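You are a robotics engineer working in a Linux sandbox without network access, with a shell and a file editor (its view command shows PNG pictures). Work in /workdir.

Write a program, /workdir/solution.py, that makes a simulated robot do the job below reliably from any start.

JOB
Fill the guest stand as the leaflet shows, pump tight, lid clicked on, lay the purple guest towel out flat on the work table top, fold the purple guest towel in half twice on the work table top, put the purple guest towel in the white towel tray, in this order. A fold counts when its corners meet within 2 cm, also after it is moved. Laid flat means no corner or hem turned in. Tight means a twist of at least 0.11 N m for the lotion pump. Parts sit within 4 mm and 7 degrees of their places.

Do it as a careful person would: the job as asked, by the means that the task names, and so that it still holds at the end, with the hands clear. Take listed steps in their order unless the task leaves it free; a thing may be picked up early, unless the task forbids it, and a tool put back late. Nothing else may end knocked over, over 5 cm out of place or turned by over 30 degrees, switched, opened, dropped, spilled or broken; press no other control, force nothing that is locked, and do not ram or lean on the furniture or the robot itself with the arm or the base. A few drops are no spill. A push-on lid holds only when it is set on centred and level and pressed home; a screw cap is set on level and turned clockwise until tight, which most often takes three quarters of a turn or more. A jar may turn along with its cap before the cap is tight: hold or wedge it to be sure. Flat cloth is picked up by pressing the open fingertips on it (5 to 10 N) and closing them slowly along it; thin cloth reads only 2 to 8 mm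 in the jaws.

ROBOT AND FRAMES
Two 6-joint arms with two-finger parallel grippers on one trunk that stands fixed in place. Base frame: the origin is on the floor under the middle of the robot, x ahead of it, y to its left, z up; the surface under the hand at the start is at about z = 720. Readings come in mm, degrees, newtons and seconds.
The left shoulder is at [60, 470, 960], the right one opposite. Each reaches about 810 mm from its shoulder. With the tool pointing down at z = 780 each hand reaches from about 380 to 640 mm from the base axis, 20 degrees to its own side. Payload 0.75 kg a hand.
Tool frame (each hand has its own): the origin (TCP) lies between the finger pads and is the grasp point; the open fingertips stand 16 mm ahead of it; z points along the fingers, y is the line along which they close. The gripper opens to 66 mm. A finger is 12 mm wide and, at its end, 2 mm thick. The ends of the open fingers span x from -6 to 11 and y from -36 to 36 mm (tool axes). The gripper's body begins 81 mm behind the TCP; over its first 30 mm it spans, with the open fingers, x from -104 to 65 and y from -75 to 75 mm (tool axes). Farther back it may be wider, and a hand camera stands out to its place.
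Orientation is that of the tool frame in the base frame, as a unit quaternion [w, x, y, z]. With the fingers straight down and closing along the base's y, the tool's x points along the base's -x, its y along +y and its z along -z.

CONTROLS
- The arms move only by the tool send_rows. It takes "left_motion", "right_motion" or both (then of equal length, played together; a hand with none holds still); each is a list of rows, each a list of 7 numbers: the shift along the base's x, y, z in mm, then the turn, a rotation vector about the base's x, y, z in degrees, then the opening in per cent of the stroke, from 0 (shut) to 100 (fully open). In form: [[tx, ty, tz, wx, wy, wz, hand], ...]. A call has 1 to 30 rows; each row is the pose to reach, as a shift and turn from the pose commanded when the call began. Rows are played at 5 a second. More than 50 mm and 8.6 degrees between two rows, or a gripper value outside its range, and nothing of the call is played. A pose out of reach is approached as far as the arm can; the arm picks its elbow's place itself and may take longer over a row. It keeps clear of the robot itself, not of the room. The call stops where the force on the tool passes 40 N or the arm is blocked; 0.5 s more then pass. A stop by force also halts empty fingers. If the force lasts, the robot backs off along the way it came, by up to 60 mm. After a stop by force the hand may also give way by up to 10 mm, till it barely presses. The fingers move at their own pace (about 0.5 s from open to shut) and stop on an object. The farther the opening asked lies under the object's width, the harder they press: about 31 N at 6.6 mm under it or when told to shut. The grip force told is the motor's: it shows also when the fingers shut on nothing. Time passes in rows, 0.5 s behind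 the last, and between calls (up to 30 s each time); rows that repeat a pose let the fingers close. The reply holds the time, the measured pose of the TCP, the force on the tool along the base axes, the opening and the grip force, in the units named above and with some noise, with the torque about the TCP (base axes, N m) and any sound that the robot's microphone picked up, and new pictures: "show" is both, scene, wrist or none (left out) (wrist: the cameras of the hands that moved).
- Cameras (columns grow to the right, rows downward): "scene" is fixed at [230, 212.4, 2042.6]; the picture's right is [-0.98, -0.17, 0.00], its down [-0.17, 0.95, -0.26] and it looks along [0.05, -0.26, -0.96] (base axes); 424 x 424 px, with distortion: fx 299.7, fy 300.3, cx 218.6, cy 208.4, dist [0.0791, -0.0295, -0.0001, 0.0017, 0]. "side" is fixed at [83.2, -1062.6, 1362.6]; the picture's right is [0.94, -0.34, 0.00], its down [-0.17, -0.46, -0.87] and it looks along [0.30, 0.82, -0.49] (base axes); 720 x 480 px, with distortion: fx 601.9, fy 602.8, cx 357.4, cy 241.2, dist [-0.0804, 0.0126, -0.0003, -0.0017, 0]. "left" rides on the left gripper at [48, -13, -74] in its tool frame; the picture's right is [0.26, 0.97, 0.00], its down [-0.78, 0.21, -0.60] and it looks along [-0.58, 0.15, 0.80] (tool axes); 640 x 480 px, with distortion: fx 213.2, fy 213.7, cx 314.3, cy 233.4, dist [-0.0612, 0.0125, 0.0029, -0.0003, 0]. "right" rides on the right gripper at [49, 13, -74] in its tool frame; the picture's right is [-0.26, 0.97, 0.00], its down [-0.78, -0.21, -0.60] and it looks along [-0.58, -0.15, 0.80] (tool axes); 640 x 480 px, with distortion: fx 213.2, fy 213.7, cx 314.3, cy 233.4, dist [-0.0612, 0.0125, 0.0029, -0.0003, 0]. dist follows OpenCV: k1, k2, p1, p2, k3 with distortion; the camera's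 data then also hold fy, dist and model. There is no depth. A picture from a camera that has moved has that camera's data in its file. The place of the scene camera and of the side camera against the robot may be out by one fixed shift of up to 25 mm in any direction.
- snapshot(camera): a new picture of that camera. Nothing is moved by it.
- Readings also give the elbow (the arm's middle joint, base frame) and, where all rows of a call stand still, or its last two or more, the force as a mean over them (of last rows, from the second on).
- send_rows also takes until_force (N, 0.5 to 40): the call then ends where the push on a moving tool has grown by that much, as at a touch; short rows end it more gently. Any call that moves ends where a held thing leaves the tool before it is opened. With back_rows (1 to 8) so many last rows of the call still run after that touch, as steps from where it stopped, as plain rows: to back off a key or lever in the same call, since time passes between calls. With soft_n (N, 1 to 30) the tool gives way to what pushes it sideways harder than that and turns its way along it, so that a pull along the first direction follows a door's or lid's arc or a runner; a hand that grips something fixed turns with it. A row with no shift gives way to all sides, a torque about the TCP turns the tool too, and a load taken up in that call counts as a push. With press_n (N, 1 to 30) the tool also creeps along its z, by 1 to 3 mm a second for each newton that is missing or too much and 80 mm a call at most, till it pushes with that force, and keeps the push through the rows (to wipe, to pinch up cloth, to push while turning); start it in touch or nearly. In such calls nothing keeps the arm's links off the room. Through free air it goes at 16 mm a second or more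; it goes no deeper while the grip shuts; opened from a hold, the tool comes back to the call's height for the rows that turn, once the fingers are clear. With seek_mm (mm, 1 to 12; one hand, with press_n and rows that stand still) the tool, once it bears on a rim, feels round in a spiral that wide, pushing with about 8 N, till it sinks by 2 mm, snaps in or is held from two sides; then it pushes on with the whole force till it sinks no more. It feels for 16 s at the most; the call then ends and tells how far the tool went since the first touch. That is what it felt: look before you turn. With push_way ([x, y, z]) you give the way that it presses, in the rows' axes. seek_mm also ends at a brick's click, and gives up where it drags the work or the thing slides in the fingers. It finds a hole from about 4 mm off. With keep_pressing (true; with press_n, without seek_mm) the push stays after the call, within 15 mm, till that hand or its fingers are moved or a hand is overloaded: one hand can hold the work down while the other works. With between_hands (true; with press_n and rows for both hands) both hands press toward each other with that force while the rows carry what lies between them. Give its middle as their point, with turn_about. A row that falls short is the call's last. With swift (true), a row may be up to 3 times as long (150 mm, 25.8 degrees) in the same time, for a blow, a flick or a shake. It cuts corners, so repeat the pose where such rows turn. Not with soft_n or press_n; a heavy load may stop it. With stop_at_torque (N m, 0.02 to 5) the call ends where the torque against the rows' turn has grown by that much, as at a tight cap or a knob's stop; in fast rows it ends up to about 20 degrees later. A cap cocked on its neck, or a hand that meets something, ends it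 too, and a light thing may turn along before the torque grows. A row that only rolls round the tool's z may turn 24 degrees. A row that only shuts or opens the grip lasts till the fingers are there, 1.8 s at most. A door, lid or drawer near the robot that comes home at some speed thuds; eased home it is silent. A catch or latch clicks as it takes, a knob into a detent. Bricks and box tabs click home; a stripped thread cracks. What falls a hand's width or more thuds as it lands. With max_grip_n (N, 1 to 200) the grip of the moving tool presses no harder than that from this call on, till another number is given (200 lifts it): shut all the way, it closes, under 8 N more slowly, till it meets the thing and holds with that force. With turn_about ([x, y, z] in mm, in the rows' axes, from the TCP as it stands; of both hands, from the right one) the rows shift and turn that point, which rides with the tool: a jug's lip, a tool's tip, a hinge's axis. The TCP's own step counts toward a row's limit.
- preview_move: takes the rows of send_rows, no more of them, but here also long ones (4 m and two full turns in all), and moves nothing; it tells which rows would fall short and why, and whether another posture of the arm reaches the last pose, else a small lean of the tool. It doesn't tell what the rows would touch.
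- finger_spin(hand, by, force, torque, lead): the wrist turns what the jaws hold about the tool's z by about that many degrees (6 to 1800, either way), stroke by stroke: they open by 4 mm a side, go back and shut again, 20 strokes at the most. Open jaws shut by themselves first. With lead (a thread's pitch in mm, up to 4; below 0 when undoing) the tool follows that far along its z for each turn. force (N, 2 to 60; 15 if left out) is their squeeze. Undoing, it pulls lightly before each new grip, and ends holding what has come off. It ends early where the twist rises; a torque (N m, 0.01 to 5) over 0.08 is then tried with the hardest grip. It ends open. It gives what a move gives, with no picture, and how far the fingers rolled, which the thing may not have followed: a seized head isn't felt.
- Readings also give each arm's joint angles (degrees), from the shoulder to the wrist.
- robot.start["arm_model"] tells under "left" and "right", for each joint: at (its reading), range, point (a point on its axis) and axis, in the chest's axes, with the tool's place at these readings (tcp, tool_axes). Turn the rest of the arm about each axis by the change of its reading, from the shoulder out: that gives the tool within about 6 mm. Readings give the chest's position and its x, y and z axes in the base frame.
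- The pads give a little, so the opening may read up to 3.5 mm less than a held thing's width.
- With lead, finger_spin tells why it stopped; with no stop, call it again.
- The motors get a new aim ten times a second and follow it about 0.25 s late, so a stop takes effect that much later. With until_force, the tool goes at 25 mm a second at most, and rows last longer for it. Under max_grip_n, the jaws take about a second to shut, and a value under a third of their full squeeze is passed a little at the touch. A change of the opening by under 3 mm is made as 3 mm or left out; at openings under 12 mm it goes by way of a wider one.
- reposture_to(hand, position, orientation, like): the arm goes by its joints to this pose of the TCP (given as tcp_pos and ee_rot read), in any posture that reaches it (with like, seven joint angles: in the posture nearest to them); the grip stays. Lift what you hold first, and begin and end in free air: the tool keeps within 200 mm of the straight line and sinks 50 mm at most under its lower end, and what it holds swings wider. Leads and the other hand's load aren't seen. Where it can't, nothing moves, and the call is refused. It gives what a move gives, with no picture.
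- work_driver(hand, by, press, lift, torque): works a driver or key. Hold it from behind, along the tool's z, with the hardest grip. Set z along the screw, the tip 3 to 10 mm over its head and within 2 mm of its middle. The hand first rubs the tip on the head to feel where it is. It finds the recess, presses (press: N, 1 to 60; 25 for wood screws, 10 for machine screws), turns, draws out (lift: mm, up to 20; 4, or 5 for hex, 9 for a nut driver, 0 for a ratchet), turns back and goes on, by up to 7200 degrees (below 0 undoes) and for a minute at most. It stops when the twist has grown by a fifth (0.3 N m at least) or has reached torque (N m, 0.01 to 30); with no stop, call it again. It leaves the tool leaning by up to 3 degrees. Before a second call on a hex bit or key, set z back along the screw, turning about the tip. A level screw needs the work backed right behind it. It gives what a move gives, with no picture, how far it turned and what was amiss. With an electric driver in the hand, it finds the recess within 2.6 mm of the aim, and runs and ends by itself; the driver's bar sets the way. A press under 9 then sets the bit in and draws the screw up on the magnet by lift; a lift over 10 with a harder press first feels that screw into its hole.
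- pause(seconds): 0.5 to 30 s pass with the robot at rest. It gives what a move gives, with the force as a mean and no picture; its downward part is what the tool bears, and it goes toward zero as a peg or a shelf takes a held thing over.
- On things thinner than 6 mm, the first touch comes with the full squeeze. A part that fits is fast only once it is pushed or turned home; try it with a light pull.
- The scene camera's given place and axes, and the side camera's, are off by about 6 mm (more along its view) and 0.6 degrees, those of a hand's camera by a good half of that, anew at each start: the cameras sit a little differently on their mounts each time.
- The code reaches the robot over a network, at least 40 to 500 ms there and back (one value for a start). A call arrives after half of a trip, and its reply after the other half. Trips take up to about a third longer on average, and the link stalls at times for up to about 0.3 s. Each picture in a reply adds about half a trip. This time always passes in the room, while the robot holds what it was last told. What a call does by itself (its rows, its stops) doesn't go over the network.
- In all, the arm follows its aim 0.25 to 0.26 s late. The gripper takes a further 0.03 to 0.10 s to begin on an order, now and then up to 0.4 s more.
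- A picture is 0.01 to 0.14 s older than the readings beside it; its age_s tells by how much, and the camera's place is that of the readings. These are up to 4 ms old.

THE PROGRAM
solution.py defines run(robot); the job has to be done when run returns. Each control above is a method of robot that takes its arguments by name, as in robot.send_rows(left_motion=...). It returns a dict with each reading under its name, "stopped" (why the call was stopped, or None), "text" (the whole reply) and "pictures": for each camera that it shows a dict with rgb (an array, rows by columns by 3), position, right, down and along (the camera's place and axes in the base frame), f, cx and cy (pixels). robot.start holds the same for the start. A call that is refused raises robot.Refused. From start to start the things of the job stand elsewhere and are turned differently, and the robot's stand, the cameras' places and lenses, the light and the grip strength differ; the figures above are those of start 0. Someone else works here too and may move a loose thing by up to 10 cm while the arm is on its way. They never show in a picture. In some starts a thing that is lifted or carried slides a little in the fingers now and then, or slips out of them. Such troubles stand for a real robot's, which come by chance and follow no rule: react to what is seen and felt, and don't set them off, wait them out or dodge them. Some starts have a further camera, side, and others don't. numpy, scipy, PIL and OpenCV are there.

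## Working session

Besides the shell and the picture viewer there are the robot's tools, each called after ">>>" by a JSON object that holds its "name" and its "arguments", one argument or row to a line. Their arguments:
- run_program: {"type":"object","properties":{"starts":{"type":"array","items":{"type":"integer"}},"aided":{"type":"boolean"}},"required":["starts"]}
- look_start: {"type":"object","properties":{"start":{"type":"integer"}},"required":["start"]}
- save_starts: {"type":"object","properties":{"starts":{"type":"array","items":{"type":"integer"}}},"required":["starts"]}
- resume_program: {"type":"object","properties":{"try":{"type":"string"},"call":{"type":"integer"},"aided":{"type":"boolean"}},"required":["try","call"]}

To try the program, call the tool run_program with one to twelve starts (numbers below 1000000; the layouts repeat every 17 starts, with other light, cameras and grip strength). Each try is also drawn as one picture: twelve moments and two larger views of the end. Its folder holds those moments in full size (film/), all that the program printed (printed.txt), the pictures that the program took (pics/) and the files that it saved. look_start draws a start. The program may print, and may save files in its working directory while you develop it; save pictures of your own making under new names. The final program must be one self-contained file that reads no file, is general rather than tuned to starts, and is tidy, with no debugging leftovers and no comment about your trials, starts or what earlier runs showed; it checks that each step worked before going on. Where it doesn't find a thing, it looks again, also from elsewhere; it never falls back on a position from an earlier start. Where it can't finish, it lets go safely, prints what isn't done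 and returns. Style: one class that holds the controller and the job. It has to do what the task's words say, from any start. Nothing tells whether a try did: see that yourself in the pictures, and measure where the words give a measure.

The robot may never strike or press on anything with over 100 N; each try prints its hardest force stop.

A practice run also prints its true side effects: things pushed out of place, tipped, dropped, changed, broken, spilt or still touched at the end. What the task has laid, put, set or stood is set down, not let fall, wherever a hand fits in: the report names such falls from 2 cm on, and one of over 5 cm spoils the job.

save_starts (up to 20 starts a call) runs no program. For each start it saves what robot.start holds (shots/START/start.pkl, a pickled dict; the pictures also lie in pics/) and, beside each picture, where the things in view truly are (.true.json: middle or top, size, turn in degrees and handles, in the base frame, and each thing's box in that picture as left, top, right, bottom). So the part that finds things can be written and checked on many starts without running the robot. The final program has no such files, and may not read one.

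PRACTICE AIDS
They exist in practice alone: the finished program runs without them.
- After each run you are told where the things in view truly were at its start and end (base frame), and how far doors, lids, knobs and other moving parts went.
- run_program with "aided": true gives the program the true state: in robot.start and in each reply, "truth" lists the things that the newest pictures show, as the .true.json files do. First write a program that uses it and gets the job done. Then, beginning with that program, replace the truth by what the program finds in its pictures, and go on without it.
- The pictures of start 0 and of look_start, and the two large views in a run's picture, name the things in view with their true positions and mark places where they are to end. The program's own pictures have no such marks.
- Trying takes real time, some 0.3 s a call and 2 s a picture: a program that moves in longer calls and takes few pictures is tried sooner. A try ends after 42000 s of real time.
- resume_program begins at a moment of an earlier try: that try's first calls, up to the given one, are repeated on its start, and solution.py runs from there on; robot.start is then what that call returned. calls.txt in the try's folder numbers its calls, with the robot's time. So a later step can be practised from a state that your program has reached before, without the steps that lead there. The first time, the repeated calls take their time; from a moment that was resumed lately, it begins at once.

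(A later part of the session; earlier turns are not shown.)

```bash
cd /workdir/dev && tail -c +29501 job_stand.py; cat cloth.py
```

```text
, PAD), self.pressing('right', foot, force)
        self.move('right', self.pose('right'))
        for _ in range(3):
            if self.move('right', self.holding(aim, heading), speed=25, pressed=True):
                break
            miss = (apply(self.pose('right'), PAD) - pads) * [1, 1, 0]
            say('    press', miss, self.reply['right_force'], self.load_foot()[2] - foot[2], extra(self.reply))
            if np.linalg.norm(miss) < 1.5 and -3 < self.push('right') - force < 6:
                break
            aim = self.pressing('right', aim - miss, np.clip(force - self.push('right'), -3, 8))

    def twist(self, heading, by):
        """Turn the pump clockwise as it is pressed; gives the new heading and how surely the pump resists, from 0 to 1."""
        aim = (self.goal['right'] @ self.in_hand)[:3, 3]
        stopped = self.move('right', [self.holding(aim - [0, 0, a / 120], heading - a) for a in np.linspace(0, by, int(2 + by / 10))],
                            pressed=True, stop_at_torque=TWIST)
        heading += wrap(self.heading() - heading + by / 2) - by / 2
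        felt = -self.reading('right')[:3, 2] @ self.reply['right_wrist_torque']
        say('  turn', round(heading), self.load_foot() - self.place_of('flask'), self.reply['right_force'], round(felt, 2), bool(stopped))
        return heading, 1.0 if 'torque' in (stopped or '') else np.interp(felt, [0.13, 0.15, 0.25], [0, 0.34, 1])

    def screw_pump(self):
        """Screw the pump down until it sits low and resists; pressing holds the flask still.

        Once it resists the turns are kept short, since a head that slips in the fingers rolls out of them."""
        middle = self.bearing('right', self.where('flask'))
        for stroke_count, force in enumerate((11, 19, 20, 22, 24, 25)):
            heading, resisted = self.take_head(middle + 158)[0], 0.0
            self.bear_down(heading, force)
            while heading > middle - (158 if resisted else 135) and resisted < 1:
                if not self.holds() or np.linalg.norm((self.load_foot() - self.where('flask'))[:2]) > 7:
                    break
                heading, resists = self.twist(heading, 15 if resisted else min(50, heading - middle + 145))
                resisted = (resisted + resists) * (resists > 0)
                if resisted < 1 and self.holds() and self.push('right') < force - 5:
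                    self.bear_down(heading, force)
            self.let_go()
            self.see_pump()
            if resisted >= 1 and (stroke_count > 2 or self.where('pump')[2] < self.place_of('pump')[2] + 2.5):
                return self.confirm('flask')
        raise Trouble('the pump would not get tight')

    def face_nozzle(self):
        """Turn the flask in its well, clockwise by the pump, until the nozzle points to the front as in the leaflet."""
        def turn_from(nozzle):
            return (nozzle - heading_of(self.board('stand')) - 180 + 25) % 360 - 25

        middle = self.bearing('right', self.where('flask'))
        for within in (5, 6, 8, 12, 20):
            by = turn_from(BEARINGS[self.see_pump().argmax()])
            say('  nozzle off', by)
            if abs(by) < within:
                return
            heading, nozzle = self.take_head(middle + min(158, by / 2 + 90))
            foot, by = self.load_foot(), min(turn_from(nozzle) + 2, heading - middle + 160)
            self.move('right', [self.holding(foot, heading - a) for a in np.linspace(0, by, int(2 + abs(by) / 10))], touch=True)
            self.let_go()
        print('The nozzle may not point to the front.')

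    # ------------------------------------------------------------ the toothbrush

    def find_brush(self):
        """The pose of the lying brush, and its covariance."""
        for view in self.views_of('right', self.board('blue tray')[:3, 3], 220):
            fits = [fit_round(THINGS['brush'], view, guess, [4, 4, 5, 1.5, 1.5, 4], self.cylinders())
                    for guess in brush_guesses(view, TABLE + 18)]
            pose, cov, share = max(fits, key=lambda fit: fit[2])
            say('  brush', share, pose[:3, 3], pose[:3, 2] * 57.3)
            if share > 0.75:
                return pose, cov
        raise Trouble('the toothbrush was not found')

    def brush_grasp(self, lying, skip=()):
        """A slanting grip on the handle, rolled about it as far as the hand needs for room."""
        left = unit(np.cross([0, 0, 1], lying[:3, 2]))
        axes = np.c_[lying[:3, 2], left, np.cross(lying[:3, 2], left)]
        point = apply(lying, [0, 0, THINGS['brush'].grip[1]])
        depth = 7.0 if point[2] > self.ground(point) + 10 else 10.0
        return self.roomiest([(abs(roll) / 5, tool_at(point, axes @ turn([roll, 0, 0]) @ tool_axes(0, -20), [3, 0, depth]))
                              for roll in range(-35, 36, 5)], 22, skip)

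    def pick_brush(self):
        self.stands.pop('brush', None)
        for _ in range(5):
            lying, cov = self.find_brush()
            grasp = self.brush_grasp(lying, ['pot'])
            if self.room('right', grasp, 22, surface_of(self.cylinders(set(self.stands) - {'pot'}))) < 4:
                self.park('pot', grasp)
                continue
            in_hand = inverse(grasp) @ lying
            self.travel('right', lifted(grasp @ frame([0, 0, -22]), 30), 30, show=True)
            for back in (22, 0):
                seen, cov, share = fit_round(THINGS['brush'], self.look('right'), lying, cov + np.diag([1, 1, 0.6, 0.3, 0.3, 0.5]) ** 2, self.cylinders())
                say('  brush', share, seen[:3, 3], seen[:3, 2] * 57.3)
                if share < 0.45:
                    break
                swing = np.degrees(np.cross(lying[:3, 2], seen[:3, 2]))
                lying = frame(seen[:3, 3], turn(swing) @ lying[:3, :3])
                grasp = lying @ inverse(in_hand)
                if back:
                    self.move('right', grasp @ frame([0, 0, -back]), 22, speed=60, show=True)
            else:
                self.settle('right', grasp @ frame([0, 0, -22]), 1.5)
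                self.move('right', grasp, speed=30)
                self.settle('right', grasp, 1.2, 2)
                self.grip({'right': 0}, 5)
                say('  closed', self.gap('right'), (inverse(self.pose('right')) @ lying)[:3, 3], in_hand[:3, 3])
                if abs(self.gap('right') - 10.5) < 3:
                    in_hand[[0, 2], 3] = (inverse(self.pose('right')) @ lying)[[0, 2], 3]
                    self.load, self.in_hand, self.taken_at = 'brush', in_hand, self.pose('right')
                    return self.move('right', lifted(self.pose('right'), 30), speed=50, show=True)
                self.grip({'right': 22})
            self.move('right', [self.pose('right') @ frame([0, 0, -22]), lifted(self.pose('right') @ frame([0, 0, -22]), 30)])
        raise Trouble('the toothbrush could not be picked up')

    def stand_brush(self):
        """Turn the brush upright and lower it into its socket."""
        self.pick_brush()
        self.see_load(self.look('right'))

        def seat():
            return self.where('socket') + [0, 0, SOCKET[2] - SOCKET_DEPTH]

        self.travel('right', tool_at(seat() + [-15, -25, 130], tool_axes(60, 10)), speed=100, show=True)
        self.see_load(self.look('right'))
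        self.travel('right', self.holding(seat() + [-25, -45, SOCKET_DEPTH + 25], 60), speed=100, show=True)
        self.see_load(self.look('right'))
        heading = self.carry(seat(), SOCKET_DEPTH + 12, ['socket'], (45, 60, 75))
        self.insert(seat, SOCKET_DEPTH, heading, force=0, probe=2.5)
        self.empty.discard('socket')
        self.move('right', self.pose('right'))
        self.load = None
        self.note('brush', seat())
        self.grip({'right': 26}, 4)
        back = self.pose('right') @ frame([0, 0, -45])
        self.move('right', [back, lifted(back, 120), tool_at(seat() + [-20, -35, 200], tool_axes(heading), PAD)], speed=100)

    def over_brush(self, heading, rise, shift=(0.0, 0.0), ahead=0.0):
        """The pose with the fingertips by rise over the top of the standing brush."""
        return tool_at(self.where('brush') + np.r_[shift, BULK['brush'][1] + rise], tool_axes(heading), TIP + [ahead, 0, 0])

    def see_bristles(self):
        """How far the top of the standing brush is off the socket's axis, and which way the bristles point."""
        for heading in (0, 50, -50):
            self.travel('right', self.over_brush(heading, 30), 30, show=True)
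            lean, bearing, fit = fit_brush_head(self.look('right'), self.where('brush') - [0, 0, 1.5])
            say('  bristles', lean, bearing, fit, rel(self.robot, 'brush'))
            if fit > 0.6:
                return lean + 1.5 * turn([0, 0, heading])[:2, 0], bearing
        raise Trouble('the toothbrush does not stand in its socket')

    def face_bristles(self):
        """Take the standing brush by its flat head, set it upright and turn the bristles as in the leaflet."""
        for turns in range(4):
            lean, bearing = self.see_bristles()
            wanted = heading_of(self.board('stand')) - 90
            if turns and abs(wrap(bearing - wanted)) < 20 and (np.linalg.norm(lean) < 4.5 or turns == 3):
                return
            start, end, ahead = (wrap(bearing + 180), wanted + 180, 1.8) if abs(bearing) > 40 else (bearing, wanted, -2.5)
            self.move('right', self.way_round('right', self.pose('right'), self.over_brush(start, 10, lean, ahead)), speed=60)
            self.settle('right', self.over_brush(start, 10, lean, ahead), 1.2)
            if not self.move('right', self.over_brush(start, -11, lean, ahead), speed=40, until_force=12):
                self.grip({'right': 0}, 6)
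                say('  gap', self.gap('right'))
                shares = np.linspace(0, 1, int(2 + abs(end - start) / 10))
                path = [self.over_brush(start + s * (end - start), -10.5, (1 - s) * lean + s * np.array([0, 1.5]), ahead) for s in shares]
                self.move('right', path, speed=40)
                self.settle('right', path[-1], 1.0)
                self.grip({'right': 26}, 5)
            self.move('right', lifted(self.pose('right'), 30), speed=60)
        raise Trouble('the toothbrush could not be turned')


# ---------------------------------------------------------------- the towel

LONG, SHORT = 355.0, 275.0
HALF_STRIP = 72.0                                         # half its width when folded once
FOLDED = 174.0                                            # its length when folded twice
THIN = 0.8                                                # the least that cloth reads in the jaws
INSET = 11.0                                              # a corner is held this far along its hem
BITE, SPRING = 44.0, 41.0                                 # how much of the strip's end is pinched up, and springs out when let go
STAGGER = 3.0                                             # the first fold's top layer is set off by this: it comes out of the second longer
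SKEW = 4.0                                                # the second fold's flap springs back by this, away from the first fold
FACING = {'left': -90.0, 'right': 90.0}                   # headings of the hands when they hold an edge between them
CELL = 2.0
GRID = np.stack(np.meshgrid(np.arange(130, 850, CELL), np.arange(-560, 560, CELL), indexing='ij'), -1)


def purple(tint):
    """From 0 to 1: how much of each pixel is the towel's colour."""
    return np.clip(np.minimum((tint[..., 1] + tint[..., 0] - 0.1) / 0.6, (tint[..., 0] + 0.3) / 0.2), 0, 1)


def towel_outline(views, level=TABLE + 3):
    """The towel's outline from above, counterclockwise in steps of CELL, and which of its points border on what no view shows."""
    cloth, weight = np.zeros((2, *GRID.shape[:2]))
    for view in views:
        points = np.dstack([GRID, np.full(GRID.shape[:2], level)])
        pixels = project(view.pic, view.cam, points)
        steep = unit(view.cam[:3, 3] - points)[..., 2] ** 12 * (sample(1 - view.hidden, pixels, cv2.BORDER_CONSTANT) > 0)
        cloth, weight = cloth + steep * sample(purple(view.tint), pixels), weight + steep
    seen = weight > 0.6 ** 12
    mask = cv2.morphologyEx((seen & (cloth > weight / 2)).astype(np.uint8), cv2.MORPH_CLOSE, np.ones((3, 3), np.uint8))
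    contours = cv2.findContours(mask, cv2.RETR_EXTERNAL, cv2.CHAIN_APPROX_NONE)[0]
    if not contours:
        return np.zeros((0, 2)), np.zeros(0, bool)
    columns, rows = max(contours, key=cv2.contourArea)[:, 0].T
    points, unsure = GRID[rows, columns], cv2.dilate(1 - seen.astype(np.uint8), np.ones((5, 5), np.uint8))[rows, columns]
    points = sum(np.roll(points, k, 0) for k in (-1, 0, 1)) / 3
    along = np.r_[0, np.cumsum(np.linalg.norm(np.roll(points, -1, 0) - points, axis=1))]
    even = [np.interp(np.arange(0, along[-1], CELL), along[:-1], v, period=along[-1]) for v in (*points.T, unsure)]
    return np.stack(even[:2], 1), even[2] > 0


def cross(a, b):
    return a[..., 0] * b[..., 1] - a[..., 1] * b[..., 0]


def area_of(outline):
    return cross(outline, np.roll(outline, -1, 0)).sum() / 2


def corners_of(outline, unsure):
    """The outline's corners, each with its place, its two edges' directions, its angle and how cleanly it is cut."""
    def ahead(steps):
        return np.roll(outline, -steps, 0) - outline

    angles = np.degrees(np.arctan2(cross(ahead(9), ahead(-9)), (ahead(9) * ahead(-9)).sum(1))) % 360
    corners = []
    for k in np.flatnonzero((angles < 130) & (angles <= np.min([np.roll(angles, s) for s in range(-10, 11)], axis=0))):
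        sides = [outline[(k + sign * np.arange(3, 19)) % len(outline)] for sign in (1, -1)]
        if unsure[(k + np.arange(-8, 9)) % len(outline)].any():
            continue
        edges = unit([side[-5:].mean(0) - side[:5].mean(0) for side in sides])
        rough = max(np.abs(cross(side - side.mean(0), edge)).max() for side, edge in zip(sides, edges))
        angle = np.degrees(np.arctan2(cross(*edges), edges[0] @ edges[1])) % 360
        blunt, point = 0.0, outline[k]
        if 40 < angle < 140:
            meeting = sides[0].mean(0) + edges[0] * cross(sides[1].mean(0) - sides[0].mean(0), edges[1]) / cross(*edges)
            blunt = np.linalg.norm(meeting - point)
            point = meeting if blunt < 6 else point
        if angle < 135:
            corners.append(SimpleNamespace(point=point, edges=edges, inward=unit(edges.sum(0)), angle=angle,
                                           flaw=rough + blunt, index=k))
    return corners


def doubt_in(corner):
    """How little a corner of the outline looks like one of the towel's own."""
    return corner.flaw + max((corner.angle - 100) / 3, (80 - corner.angle) / 12, 0)


def on_outline(outline, a, b):
    """Whether a hem between two corners can lie all along the outline."""
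    return min((b.index - a.index) % len(outline), (a.index - b.index) % len(outline)) * CELL < LONG + 30


def edge_of(outline, unsure, point, outward, half):
    """The outline's edge that faces outward, within half to either side of point: where it passes point, and which way it faces."""
    axes = np.array([outward, [-outward[1], outward[0]]])
    out, along = ((outline - point) @ axes.T).T
    facing = unit(np.roll(outline, -3, 0) - np.roll(outline, 3, 0)) @ axes[1] > 0.85
    chosen = facing & ~unsure & (np.abs(along) < half) & (np.abs(out) < 110)
    if chosen.sum() * CELL < 0.7 * half:
        return None
    slope, level = theilslopes(out[chosen], along[chosen], method='joint')[:2]
    return point + level * axes[0], unit(axes[0] - slope * axes[1])


def middle_of(outline, unsure, point, outward):
    """The middle of the folded towel's end at point, measured from its far side, the first fold, or else from its near side."""
    far = np.array([outward[1], -outward[0]]) * np.sign(outward[1])
    for way, half in ((far, HALF_STRIP), (-far, SHORT / 4)):
        side = edge_of(outline, unsure, point - 50 * outward + half * way, way, 35)
        if side:
            return point + ((side[0] - point) @ way - half) * way
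    return point


def rectangle_of(corners):
    """If there are four corners: the far ones by hand, and the lengths of the sides from the far one round; else None."""
    if len(corners) != 4:
        return None
    points = np.array([corner.point for corner in corners])
    k = np.argmax(points[:, 0] + np.roll(points[:, 0], -1))
    return {'right': corners[k], 'left': corners[(k + 1) % 4]}, np.roll(np.linalg.norm(np.roll(points, -1, 0) - points, axis=1), -k)


def box_of(outline, toward):
    """The least rectangle round an outline: the middle of its side that faces most that way, which way it faces, and
    the rectangle's size along and across that."""
    middle, size, angle = cv2.minAreaRect(outline.astype(np.float32))
    k = max(range(4), key=lambda k: turn([0, 0, angle + 90 * k])[:2, 0] @ toward)
    outward, size = turn([0, 0, angle + 90 * k])[:2, 0], np.roll(size, k)
    return middle + size[0] / 2 * outward, outward, size
```

```bash
cd /workdir; cat dev/ed.py dev/build.py dev/hooks.py dev/e6.py dev/e20.py dev/dry.sh; cat dev/dry.py
```

```text
import re
def sub(f,a,b,n=1):
    s=open(f).read(); assert s.count(a)>=1 and (n!=1 or s.count(a)==1),(s.count(a),a); open(f,'w').write(s.replace(a,b))
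def method(f,name,new):
    """replace a def (method or function) by new text"""
    s=open(f).read(); m=re.search(r'^( *)def %s\(.*?(?=\n+\1(?:def |# ---|@)|\n\n\n|\Z)'%name,s,re.S|re.M); assert m,name
    t=s[:m.start()]+new.strip('\n')+s[m.end():]
    if not new.strip(): t=s[:m.start()].rstrip('\n')+s[m.end():]
    open(f,'w').write(t.rstrip('\n')+'\n')
def show(f,*names):
    s=open(f).read()
    for name in names: print(re.search(r'^( *)def %s\(.*?(?=\n+\1(?:def |# ---|@)|\n\n\n|\Z)'%name,s,re.S|re.M).group(0)+'\n')
if __name__=='__main__':
    import sys; show(sys.argv[1],*sys.argv[2:])
import sys,os,pickle,base64
parts=['core.py','arms.py','shapes.py','things.py','cloth.py','job_base.py','job_stand.py','job_towel.py','job_main.py']
os.chdir('/workdir/dev')
src=''.join(open(p).read() for p in parts if os.path.exists(p))
open('lib.py','w').write(src)
if len(sys.argv)>1:
    saved='SAVED = None\n'
    if len(sys.argv)>2:
        run,n=sys.argv[2].split(':'); saved='SAVED = %r\n'%base64.b64encode(pickle.load(open(f'../runs/{run}/marks.pkl','rb'))[int(n)])
    tail='' if sys.argv[1]=='final' else open('hooks.py').read()+saved+open(sys.argv[1]).read()
    open('../solution.py','w').write(src+tail)


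# ================================================================ development only
import pickle, time, traceback
np.set_printoptions(suppress=True, linewidth=200, precision=1)
class Logged:
    def __init__(s, robot):
        s.robot, s.start, s.Refused, s.log, s.job, s.truth = robot, robot.start, robot.Refused, [], None, {}
        s.note(robot.start)
    def note(s, r):
        for t in r.get('truth') or []: s.truth[t['name']] = t
    def __getattr__(s, name):
        f = getattr(s.robot, name)
        def g(**k):
            r = f(**k); s.note(r)
            light = dict(r); light['pictures'] = {c: {a: b for a, b in p.items() if a != 'rgb'} for c, p in (r.get('pictures') or {}).items()}
            s.log.append({'name': name, 'args': k, 'reply': light}); return r
        return g
def say(*a): print(*a, file=open('log.txt', 'a'))
def dev(robot, body):
    L = Logged(robot); views = []; L.marks, L.first, L.side = {}, 0, 'side' in robot.start['pictures']
    if SAVED:
        import base64; d, L.first, L.side, L.truth = pickle.loads(base64.b64decode(SAVED)); J = Job.__new__(Job); J.__dict__.update(d, robot=L)
    else: J = Job(L)
    look = J.look
    def spy(hand, *a, **k):
        v = look(hand, *a, **k); w = SimpleNamespace(cam=v.cam, pic={a: b for a, b in v.pic.items() if a != 'rgb'}, more=dict(boards={b: J.board(b) for b in BOARDS}, load=J.load, in_hand=J.in_hand, stands=dict(J.stands))); views.append((len(L.log), hand, w, J.pose(hand), J.gap(hand), dict(L.truth))); return v
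    J.look = spy
    try: body(J, L)
    except Exception as e: print('CRASH', repr(e)); say(traceback.format_exc())
    pickle.dump(L.marks, open('marks.pkl', 'wb'))
    V = [dict(call=n, hand=h, cam=v.cam, pose=p, gap=g, truth=t, tag=getattr(v, 'tag', None), **v.more,
              pic={a: b for a, b in v.pic.items() if a != 'rgb'}) for n, h, v, p, g, t in views]
    pickle.dump(dict(start=robot.start, log=L.log, views=V, state=J.state, cov=J.cov, mount=J.mount, table=J.table, opening=J.opening,
                     known=J.known), open('log.pkl', 'wb'))
NAMES = {'mug': 'tooth mug', 'flask': 'lotion flask', 'pot': 'cotton wool pot', 'dish': 'round soap dish', 'soap': 'round rose soap', 'pump': 'lotion pump', 'lid': 'wooden pot lid', 'brush': 'guest toothbrush', 'towel': 'purple guest towel', 'stand': 'guest stand'}
def rel(L, n):
    if NAMES[n] not in L.truth: return ''
    t, s = L.truth[NAMES[n]], L.truth['guest stand']; p = apply(inverse(board_pose([*s['centre'][:2], s['yaw'] + 90])), [*t['centre'][:2], t['foot_top_z'][0]])
    return 'TRUE %s %s tilt %s yaw %s' % (n, p.round(), t['tilt'], t['yaw'])
def extra(r): return [x[:150] for x in r['text'].split('\n') if not x.startswith(('left_', 'left joints', 'chest', 'right_', 'right joints', 'time', 'pictures', 'truth'))]
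def tw(L):
    if 'purple guest towel' not in L.truth: return np.zeros((4, 3)), 0, 0
    t = L.truth['purple guest towel']; return np.array(t['own_corners']), t['lies_open'], t['top_z']
def peek(J, L, tag, cam='side'):
    L.snapshot(camera=cam if L.side else 'scene'); c, o, z = tw(L); d = lambda a, b: np.linalg.norm((c[a] - c[b])[:2]).round(); say(tag, *(['SPREAD', max(d(a, b) for a in range(4) for b in range(4))] if tag.isupper() else []), len(L.log), '(%d)' % mark(J, L), c.round().astype(int).tolist(), o, z, 'gap', J.gap('left'), J.gap('right'))
def mark(J, L):
    d = {k: v for k, v in J.__dict__.items() if k not in ('robot', 'look')}; d['fresh'] = {}; d['reply'] = {k: v for k, v in J.reply.items() if k != 'pictures'}
    n = L.first + len(L.log); L.marks[n] = pickle.dumps((d, n, L.side, L.truth)); return n
def calib(J):
    v = J.look('right'); J.find_board(v, 'blue tray'); J.find_board(v, 'stand')
    J.look_down('right', J.board('blue tray')[:3, 3]); J.look_down('right', J.board('stand')[:3, 3], 220, 40)
    J.locate_board('left', 'white tray', [420, 280]); J.look_down('left', J.board('white tray')[:2, 3] + [-30, -130], 230, -50)
def show_corners(o, cs): say('outline', round(area_of(o) / LONG / SHORT, 2), [(c.point.round().astype(int).tolist(), round(c.angle), round(c.flaw)) for c in cs])
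def body(J, L):
    if not SAVED: calib(J)
    else: J.adrift = set(); J.halved = tw(L)[1] < 0.6
    J.attempt(J.fold_towel); J.stow_towel()
def run(robot): dev(robot, body)
def run(robot): dev(robot, lambda J, L: J.work())
export OMP_NUM_THREADS=1 OPENBLAS_NUM_THREADS=1; python dry.py 0 1 2 3 4 5 6 7 8 > /tmp/a.txt 2>&1 &
python dry.py 9 10 11 12 13 14 15 16 > /tmp/b.txt 2>&1; wait; cat /tmp/a.txt /tmp/b.txt
"""kinematic dry run of the stand steps: python dry.py starts..."""
from lg import *
import lib,sys,time,os; VERB=os.environ.get('V','').split()
lib.say=lambda *a:None; lib.rel=lambda *a:''; lib.extra=lambda r:''; lib.TRAIL[:]=0; lib.TRAIL_SPREAD[:]=0
lib.fit_round=lambda thing,view,pose,spread,*a,**k:(pose,np.eye(6),1.0); lib.tint_share=lambda *a:1
np.set_printoptions(suppress=True,precision=0,linewidth=200)
class Mock:
    class Refused(Exception): pass
    def __init__(s,start):
        s.start=start; s.r=dict(start); s.arm={h:arm_of(start,h) for h in HANDS}; s.q={h:s.arm[h]['at'] for h in HANDS}; s.log=[]; s.trace=[]; s.width=0; s.turned=0; s.t=0
    def reply(s,stopped=None,text=''):
        r=dict(s.r); r['stopped']=stopped; r['text']=text; r['pictures']={}; s.log.append(1); r['time']=s.t
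        for h in HANDS:
            T=arm_pose(s.arm[h],s.q[h])[0]; x,y,z,w=Rotation.from_matrix(T[:3,:3]).as_quat(); r[h+'_tcp_pos']=list(T[:3,3]); r[h+'_ee_rot']=[w,x,y,z]; r[h+'_joint angles']=list(np.insert(s.q[h],2,0))
        return r
    def send_rows(s,**k):
        J=s.J
        for h in HANDS:
            m=k.get(h+'_motion')
            if m is None: continue
            assert 1<=len(m)<=30 and all(0<=a[6]<=100 for a in m); T0=arm_pose(s.arm[h],s.q[h])[0]; last=T0
            for a in m:
                T=nudged(T0,np.array(a[:6])); d=offset(T,last); assert np.linalg.norm(d[:3])<=50 and np.linalg.norm(d[3:])<=8.6,d; last=T
                s.q[h],room=arm_joints(s.arm[h],T,s.q[h])
                if h=='right': s.trace.append([*s.q[h],room,J.room(h,T,max(a[6]*.66,s.width if J.load else 0),J.obstacles(s.skip)),np.degrees(np.arccos(-T[2,2].clip(-1,1))),*T[:3,3],heading_of(T)])
            s.r[h+'_opening']=max(m[-1][6]*.66,s.width)
        s.t+=len(m)/5+.8
        return s.reply(*(('sank','heard: snap') if 'seek_mm' in k else ()))
def dry(st,shift={},stop=None):
    J0,T=shot(st); m=Mock(J0.robot.start); J=m.J=J0; J.robot=m
    for b in ('stand','blue tray'):
        t=T[NAMES[b]]; J.state[J.part[b]]=np.add([*t['centre'][:2],t['yaw']+90],shift.get(b,0)); J.known.add(b)
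    for n in ('mug','flask','pump','pot','dish','lid','soap'):
        t=T[NAMES[n]]; J.note(n,np.array([*t['centre'][:2],t['foot_top_z'][0]])+shift.get(n,0))
    J.note('socket', apply(J.board('stand'), SOCKET * [1, 1, 0])); J.note('holder', J.where('pump') - [0, 0, PUMP_FOOT])
    t=T[NAMES['brush']]; lying=frame([*t['centre'][:2],740],turn([0,0,t['yaw']-90])@turn([0,90,0]))@frame([0,0,-77])
    J.look=lambda h:SimpleNamespace(covered=None); J.find_brush=lambda:(J.look_down('right',J.board('blue tray')[:3,3],220) and lying,np.eye(6))
    def search(n,v,p,s): J.note(n,p); return True
    J.search=search; J.nozzle_bearing=lambda *a:176.0; B=iter([-60,-90,-90]); lib.fit_brush_head=lambda *a:(np.zeros(2),next(B),1)
    lower=J.lower
    def low(foot,heading,*a): return lower(foot,heading,*a)
    J.bear_down=lambda *a,**k:None
    def screw():
        mid=J.bearing('right',J.where('flask')); h=J.take_head(mid+158); J.twist(h,h-mid+158); J.let_go()
    out=[]; pick,pb=J.pick,J.brush_grasp
    def pk(n,*a): m.width=THINGS[n].grip[0]-1.5; m.skip=m.skip+[n]; return pick(n,*a)
    def bg(*a): m.width=10.5; return pb(*a)
    J.pick,J.brush_grasp=pk,bg
    for nm,w,skip,f,*a in (('mug',49.5,['mug'],J.seat,'mug'),('flask',40.5,['flask'],J.seat,'flask'),('pump',25,['pump','holder','flask'],J.set_pump),('screw',15.5,['pump','flask'],screw),('park',11.5,['lid'],J.park,'lid'),('brush',10.5,['brush'],J.stand_brush),('brist',5,['brush'],J.face_bristles),('pot',44.5,['pot'],J.seat,'pot'),('dish',56.5,['dish'],J.seat,'dish'),('lid',11.5,['lid','pot'],J.close_pot),('soap',41.5,['soap','dish'],J.lay_soap)):
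        m.trace=[]; m.width=w; m.skip=skip; t0=time.process_time(); s0=m.t
        if nm==stop: return J
        try: f(*a)
        except Trouble as e: out.append(f'{nm} FAIL {e}'); J.load=None; break
        tr=np.array(m.trace); bad=[f'{k}{v:.0f}' for k,v,b in (('p',tr[:,4].min(),tr[:,4].min()<18),('j4=',np.abs(tr[:,3]).max(),np.abs(tr[:,3]).max()>50),('lim',tr[:,6].min(),tr[:,6].min()<3),('clr',tr[:,7].min(),tr[:,7].min()<3),('L',tr[-1,8],tr[-1,8]>4),('cpu',time.process_time()-t0,time.process_time()-t0>6)) if b]
        if VERB and nm in VERB: print(' ',nm,'minp',tr[tr[:,4].argmin()],'\n     minclr',tr[tr[:,7].argmin()])
        if bad: out.append(nm+':'+','.join(bad))
    print(st,round(m.t),' | '.join(out),flush=True)
if __name__=='__main__':
    for st in sys.argv[1:] or range(17): dry(int(st))
```

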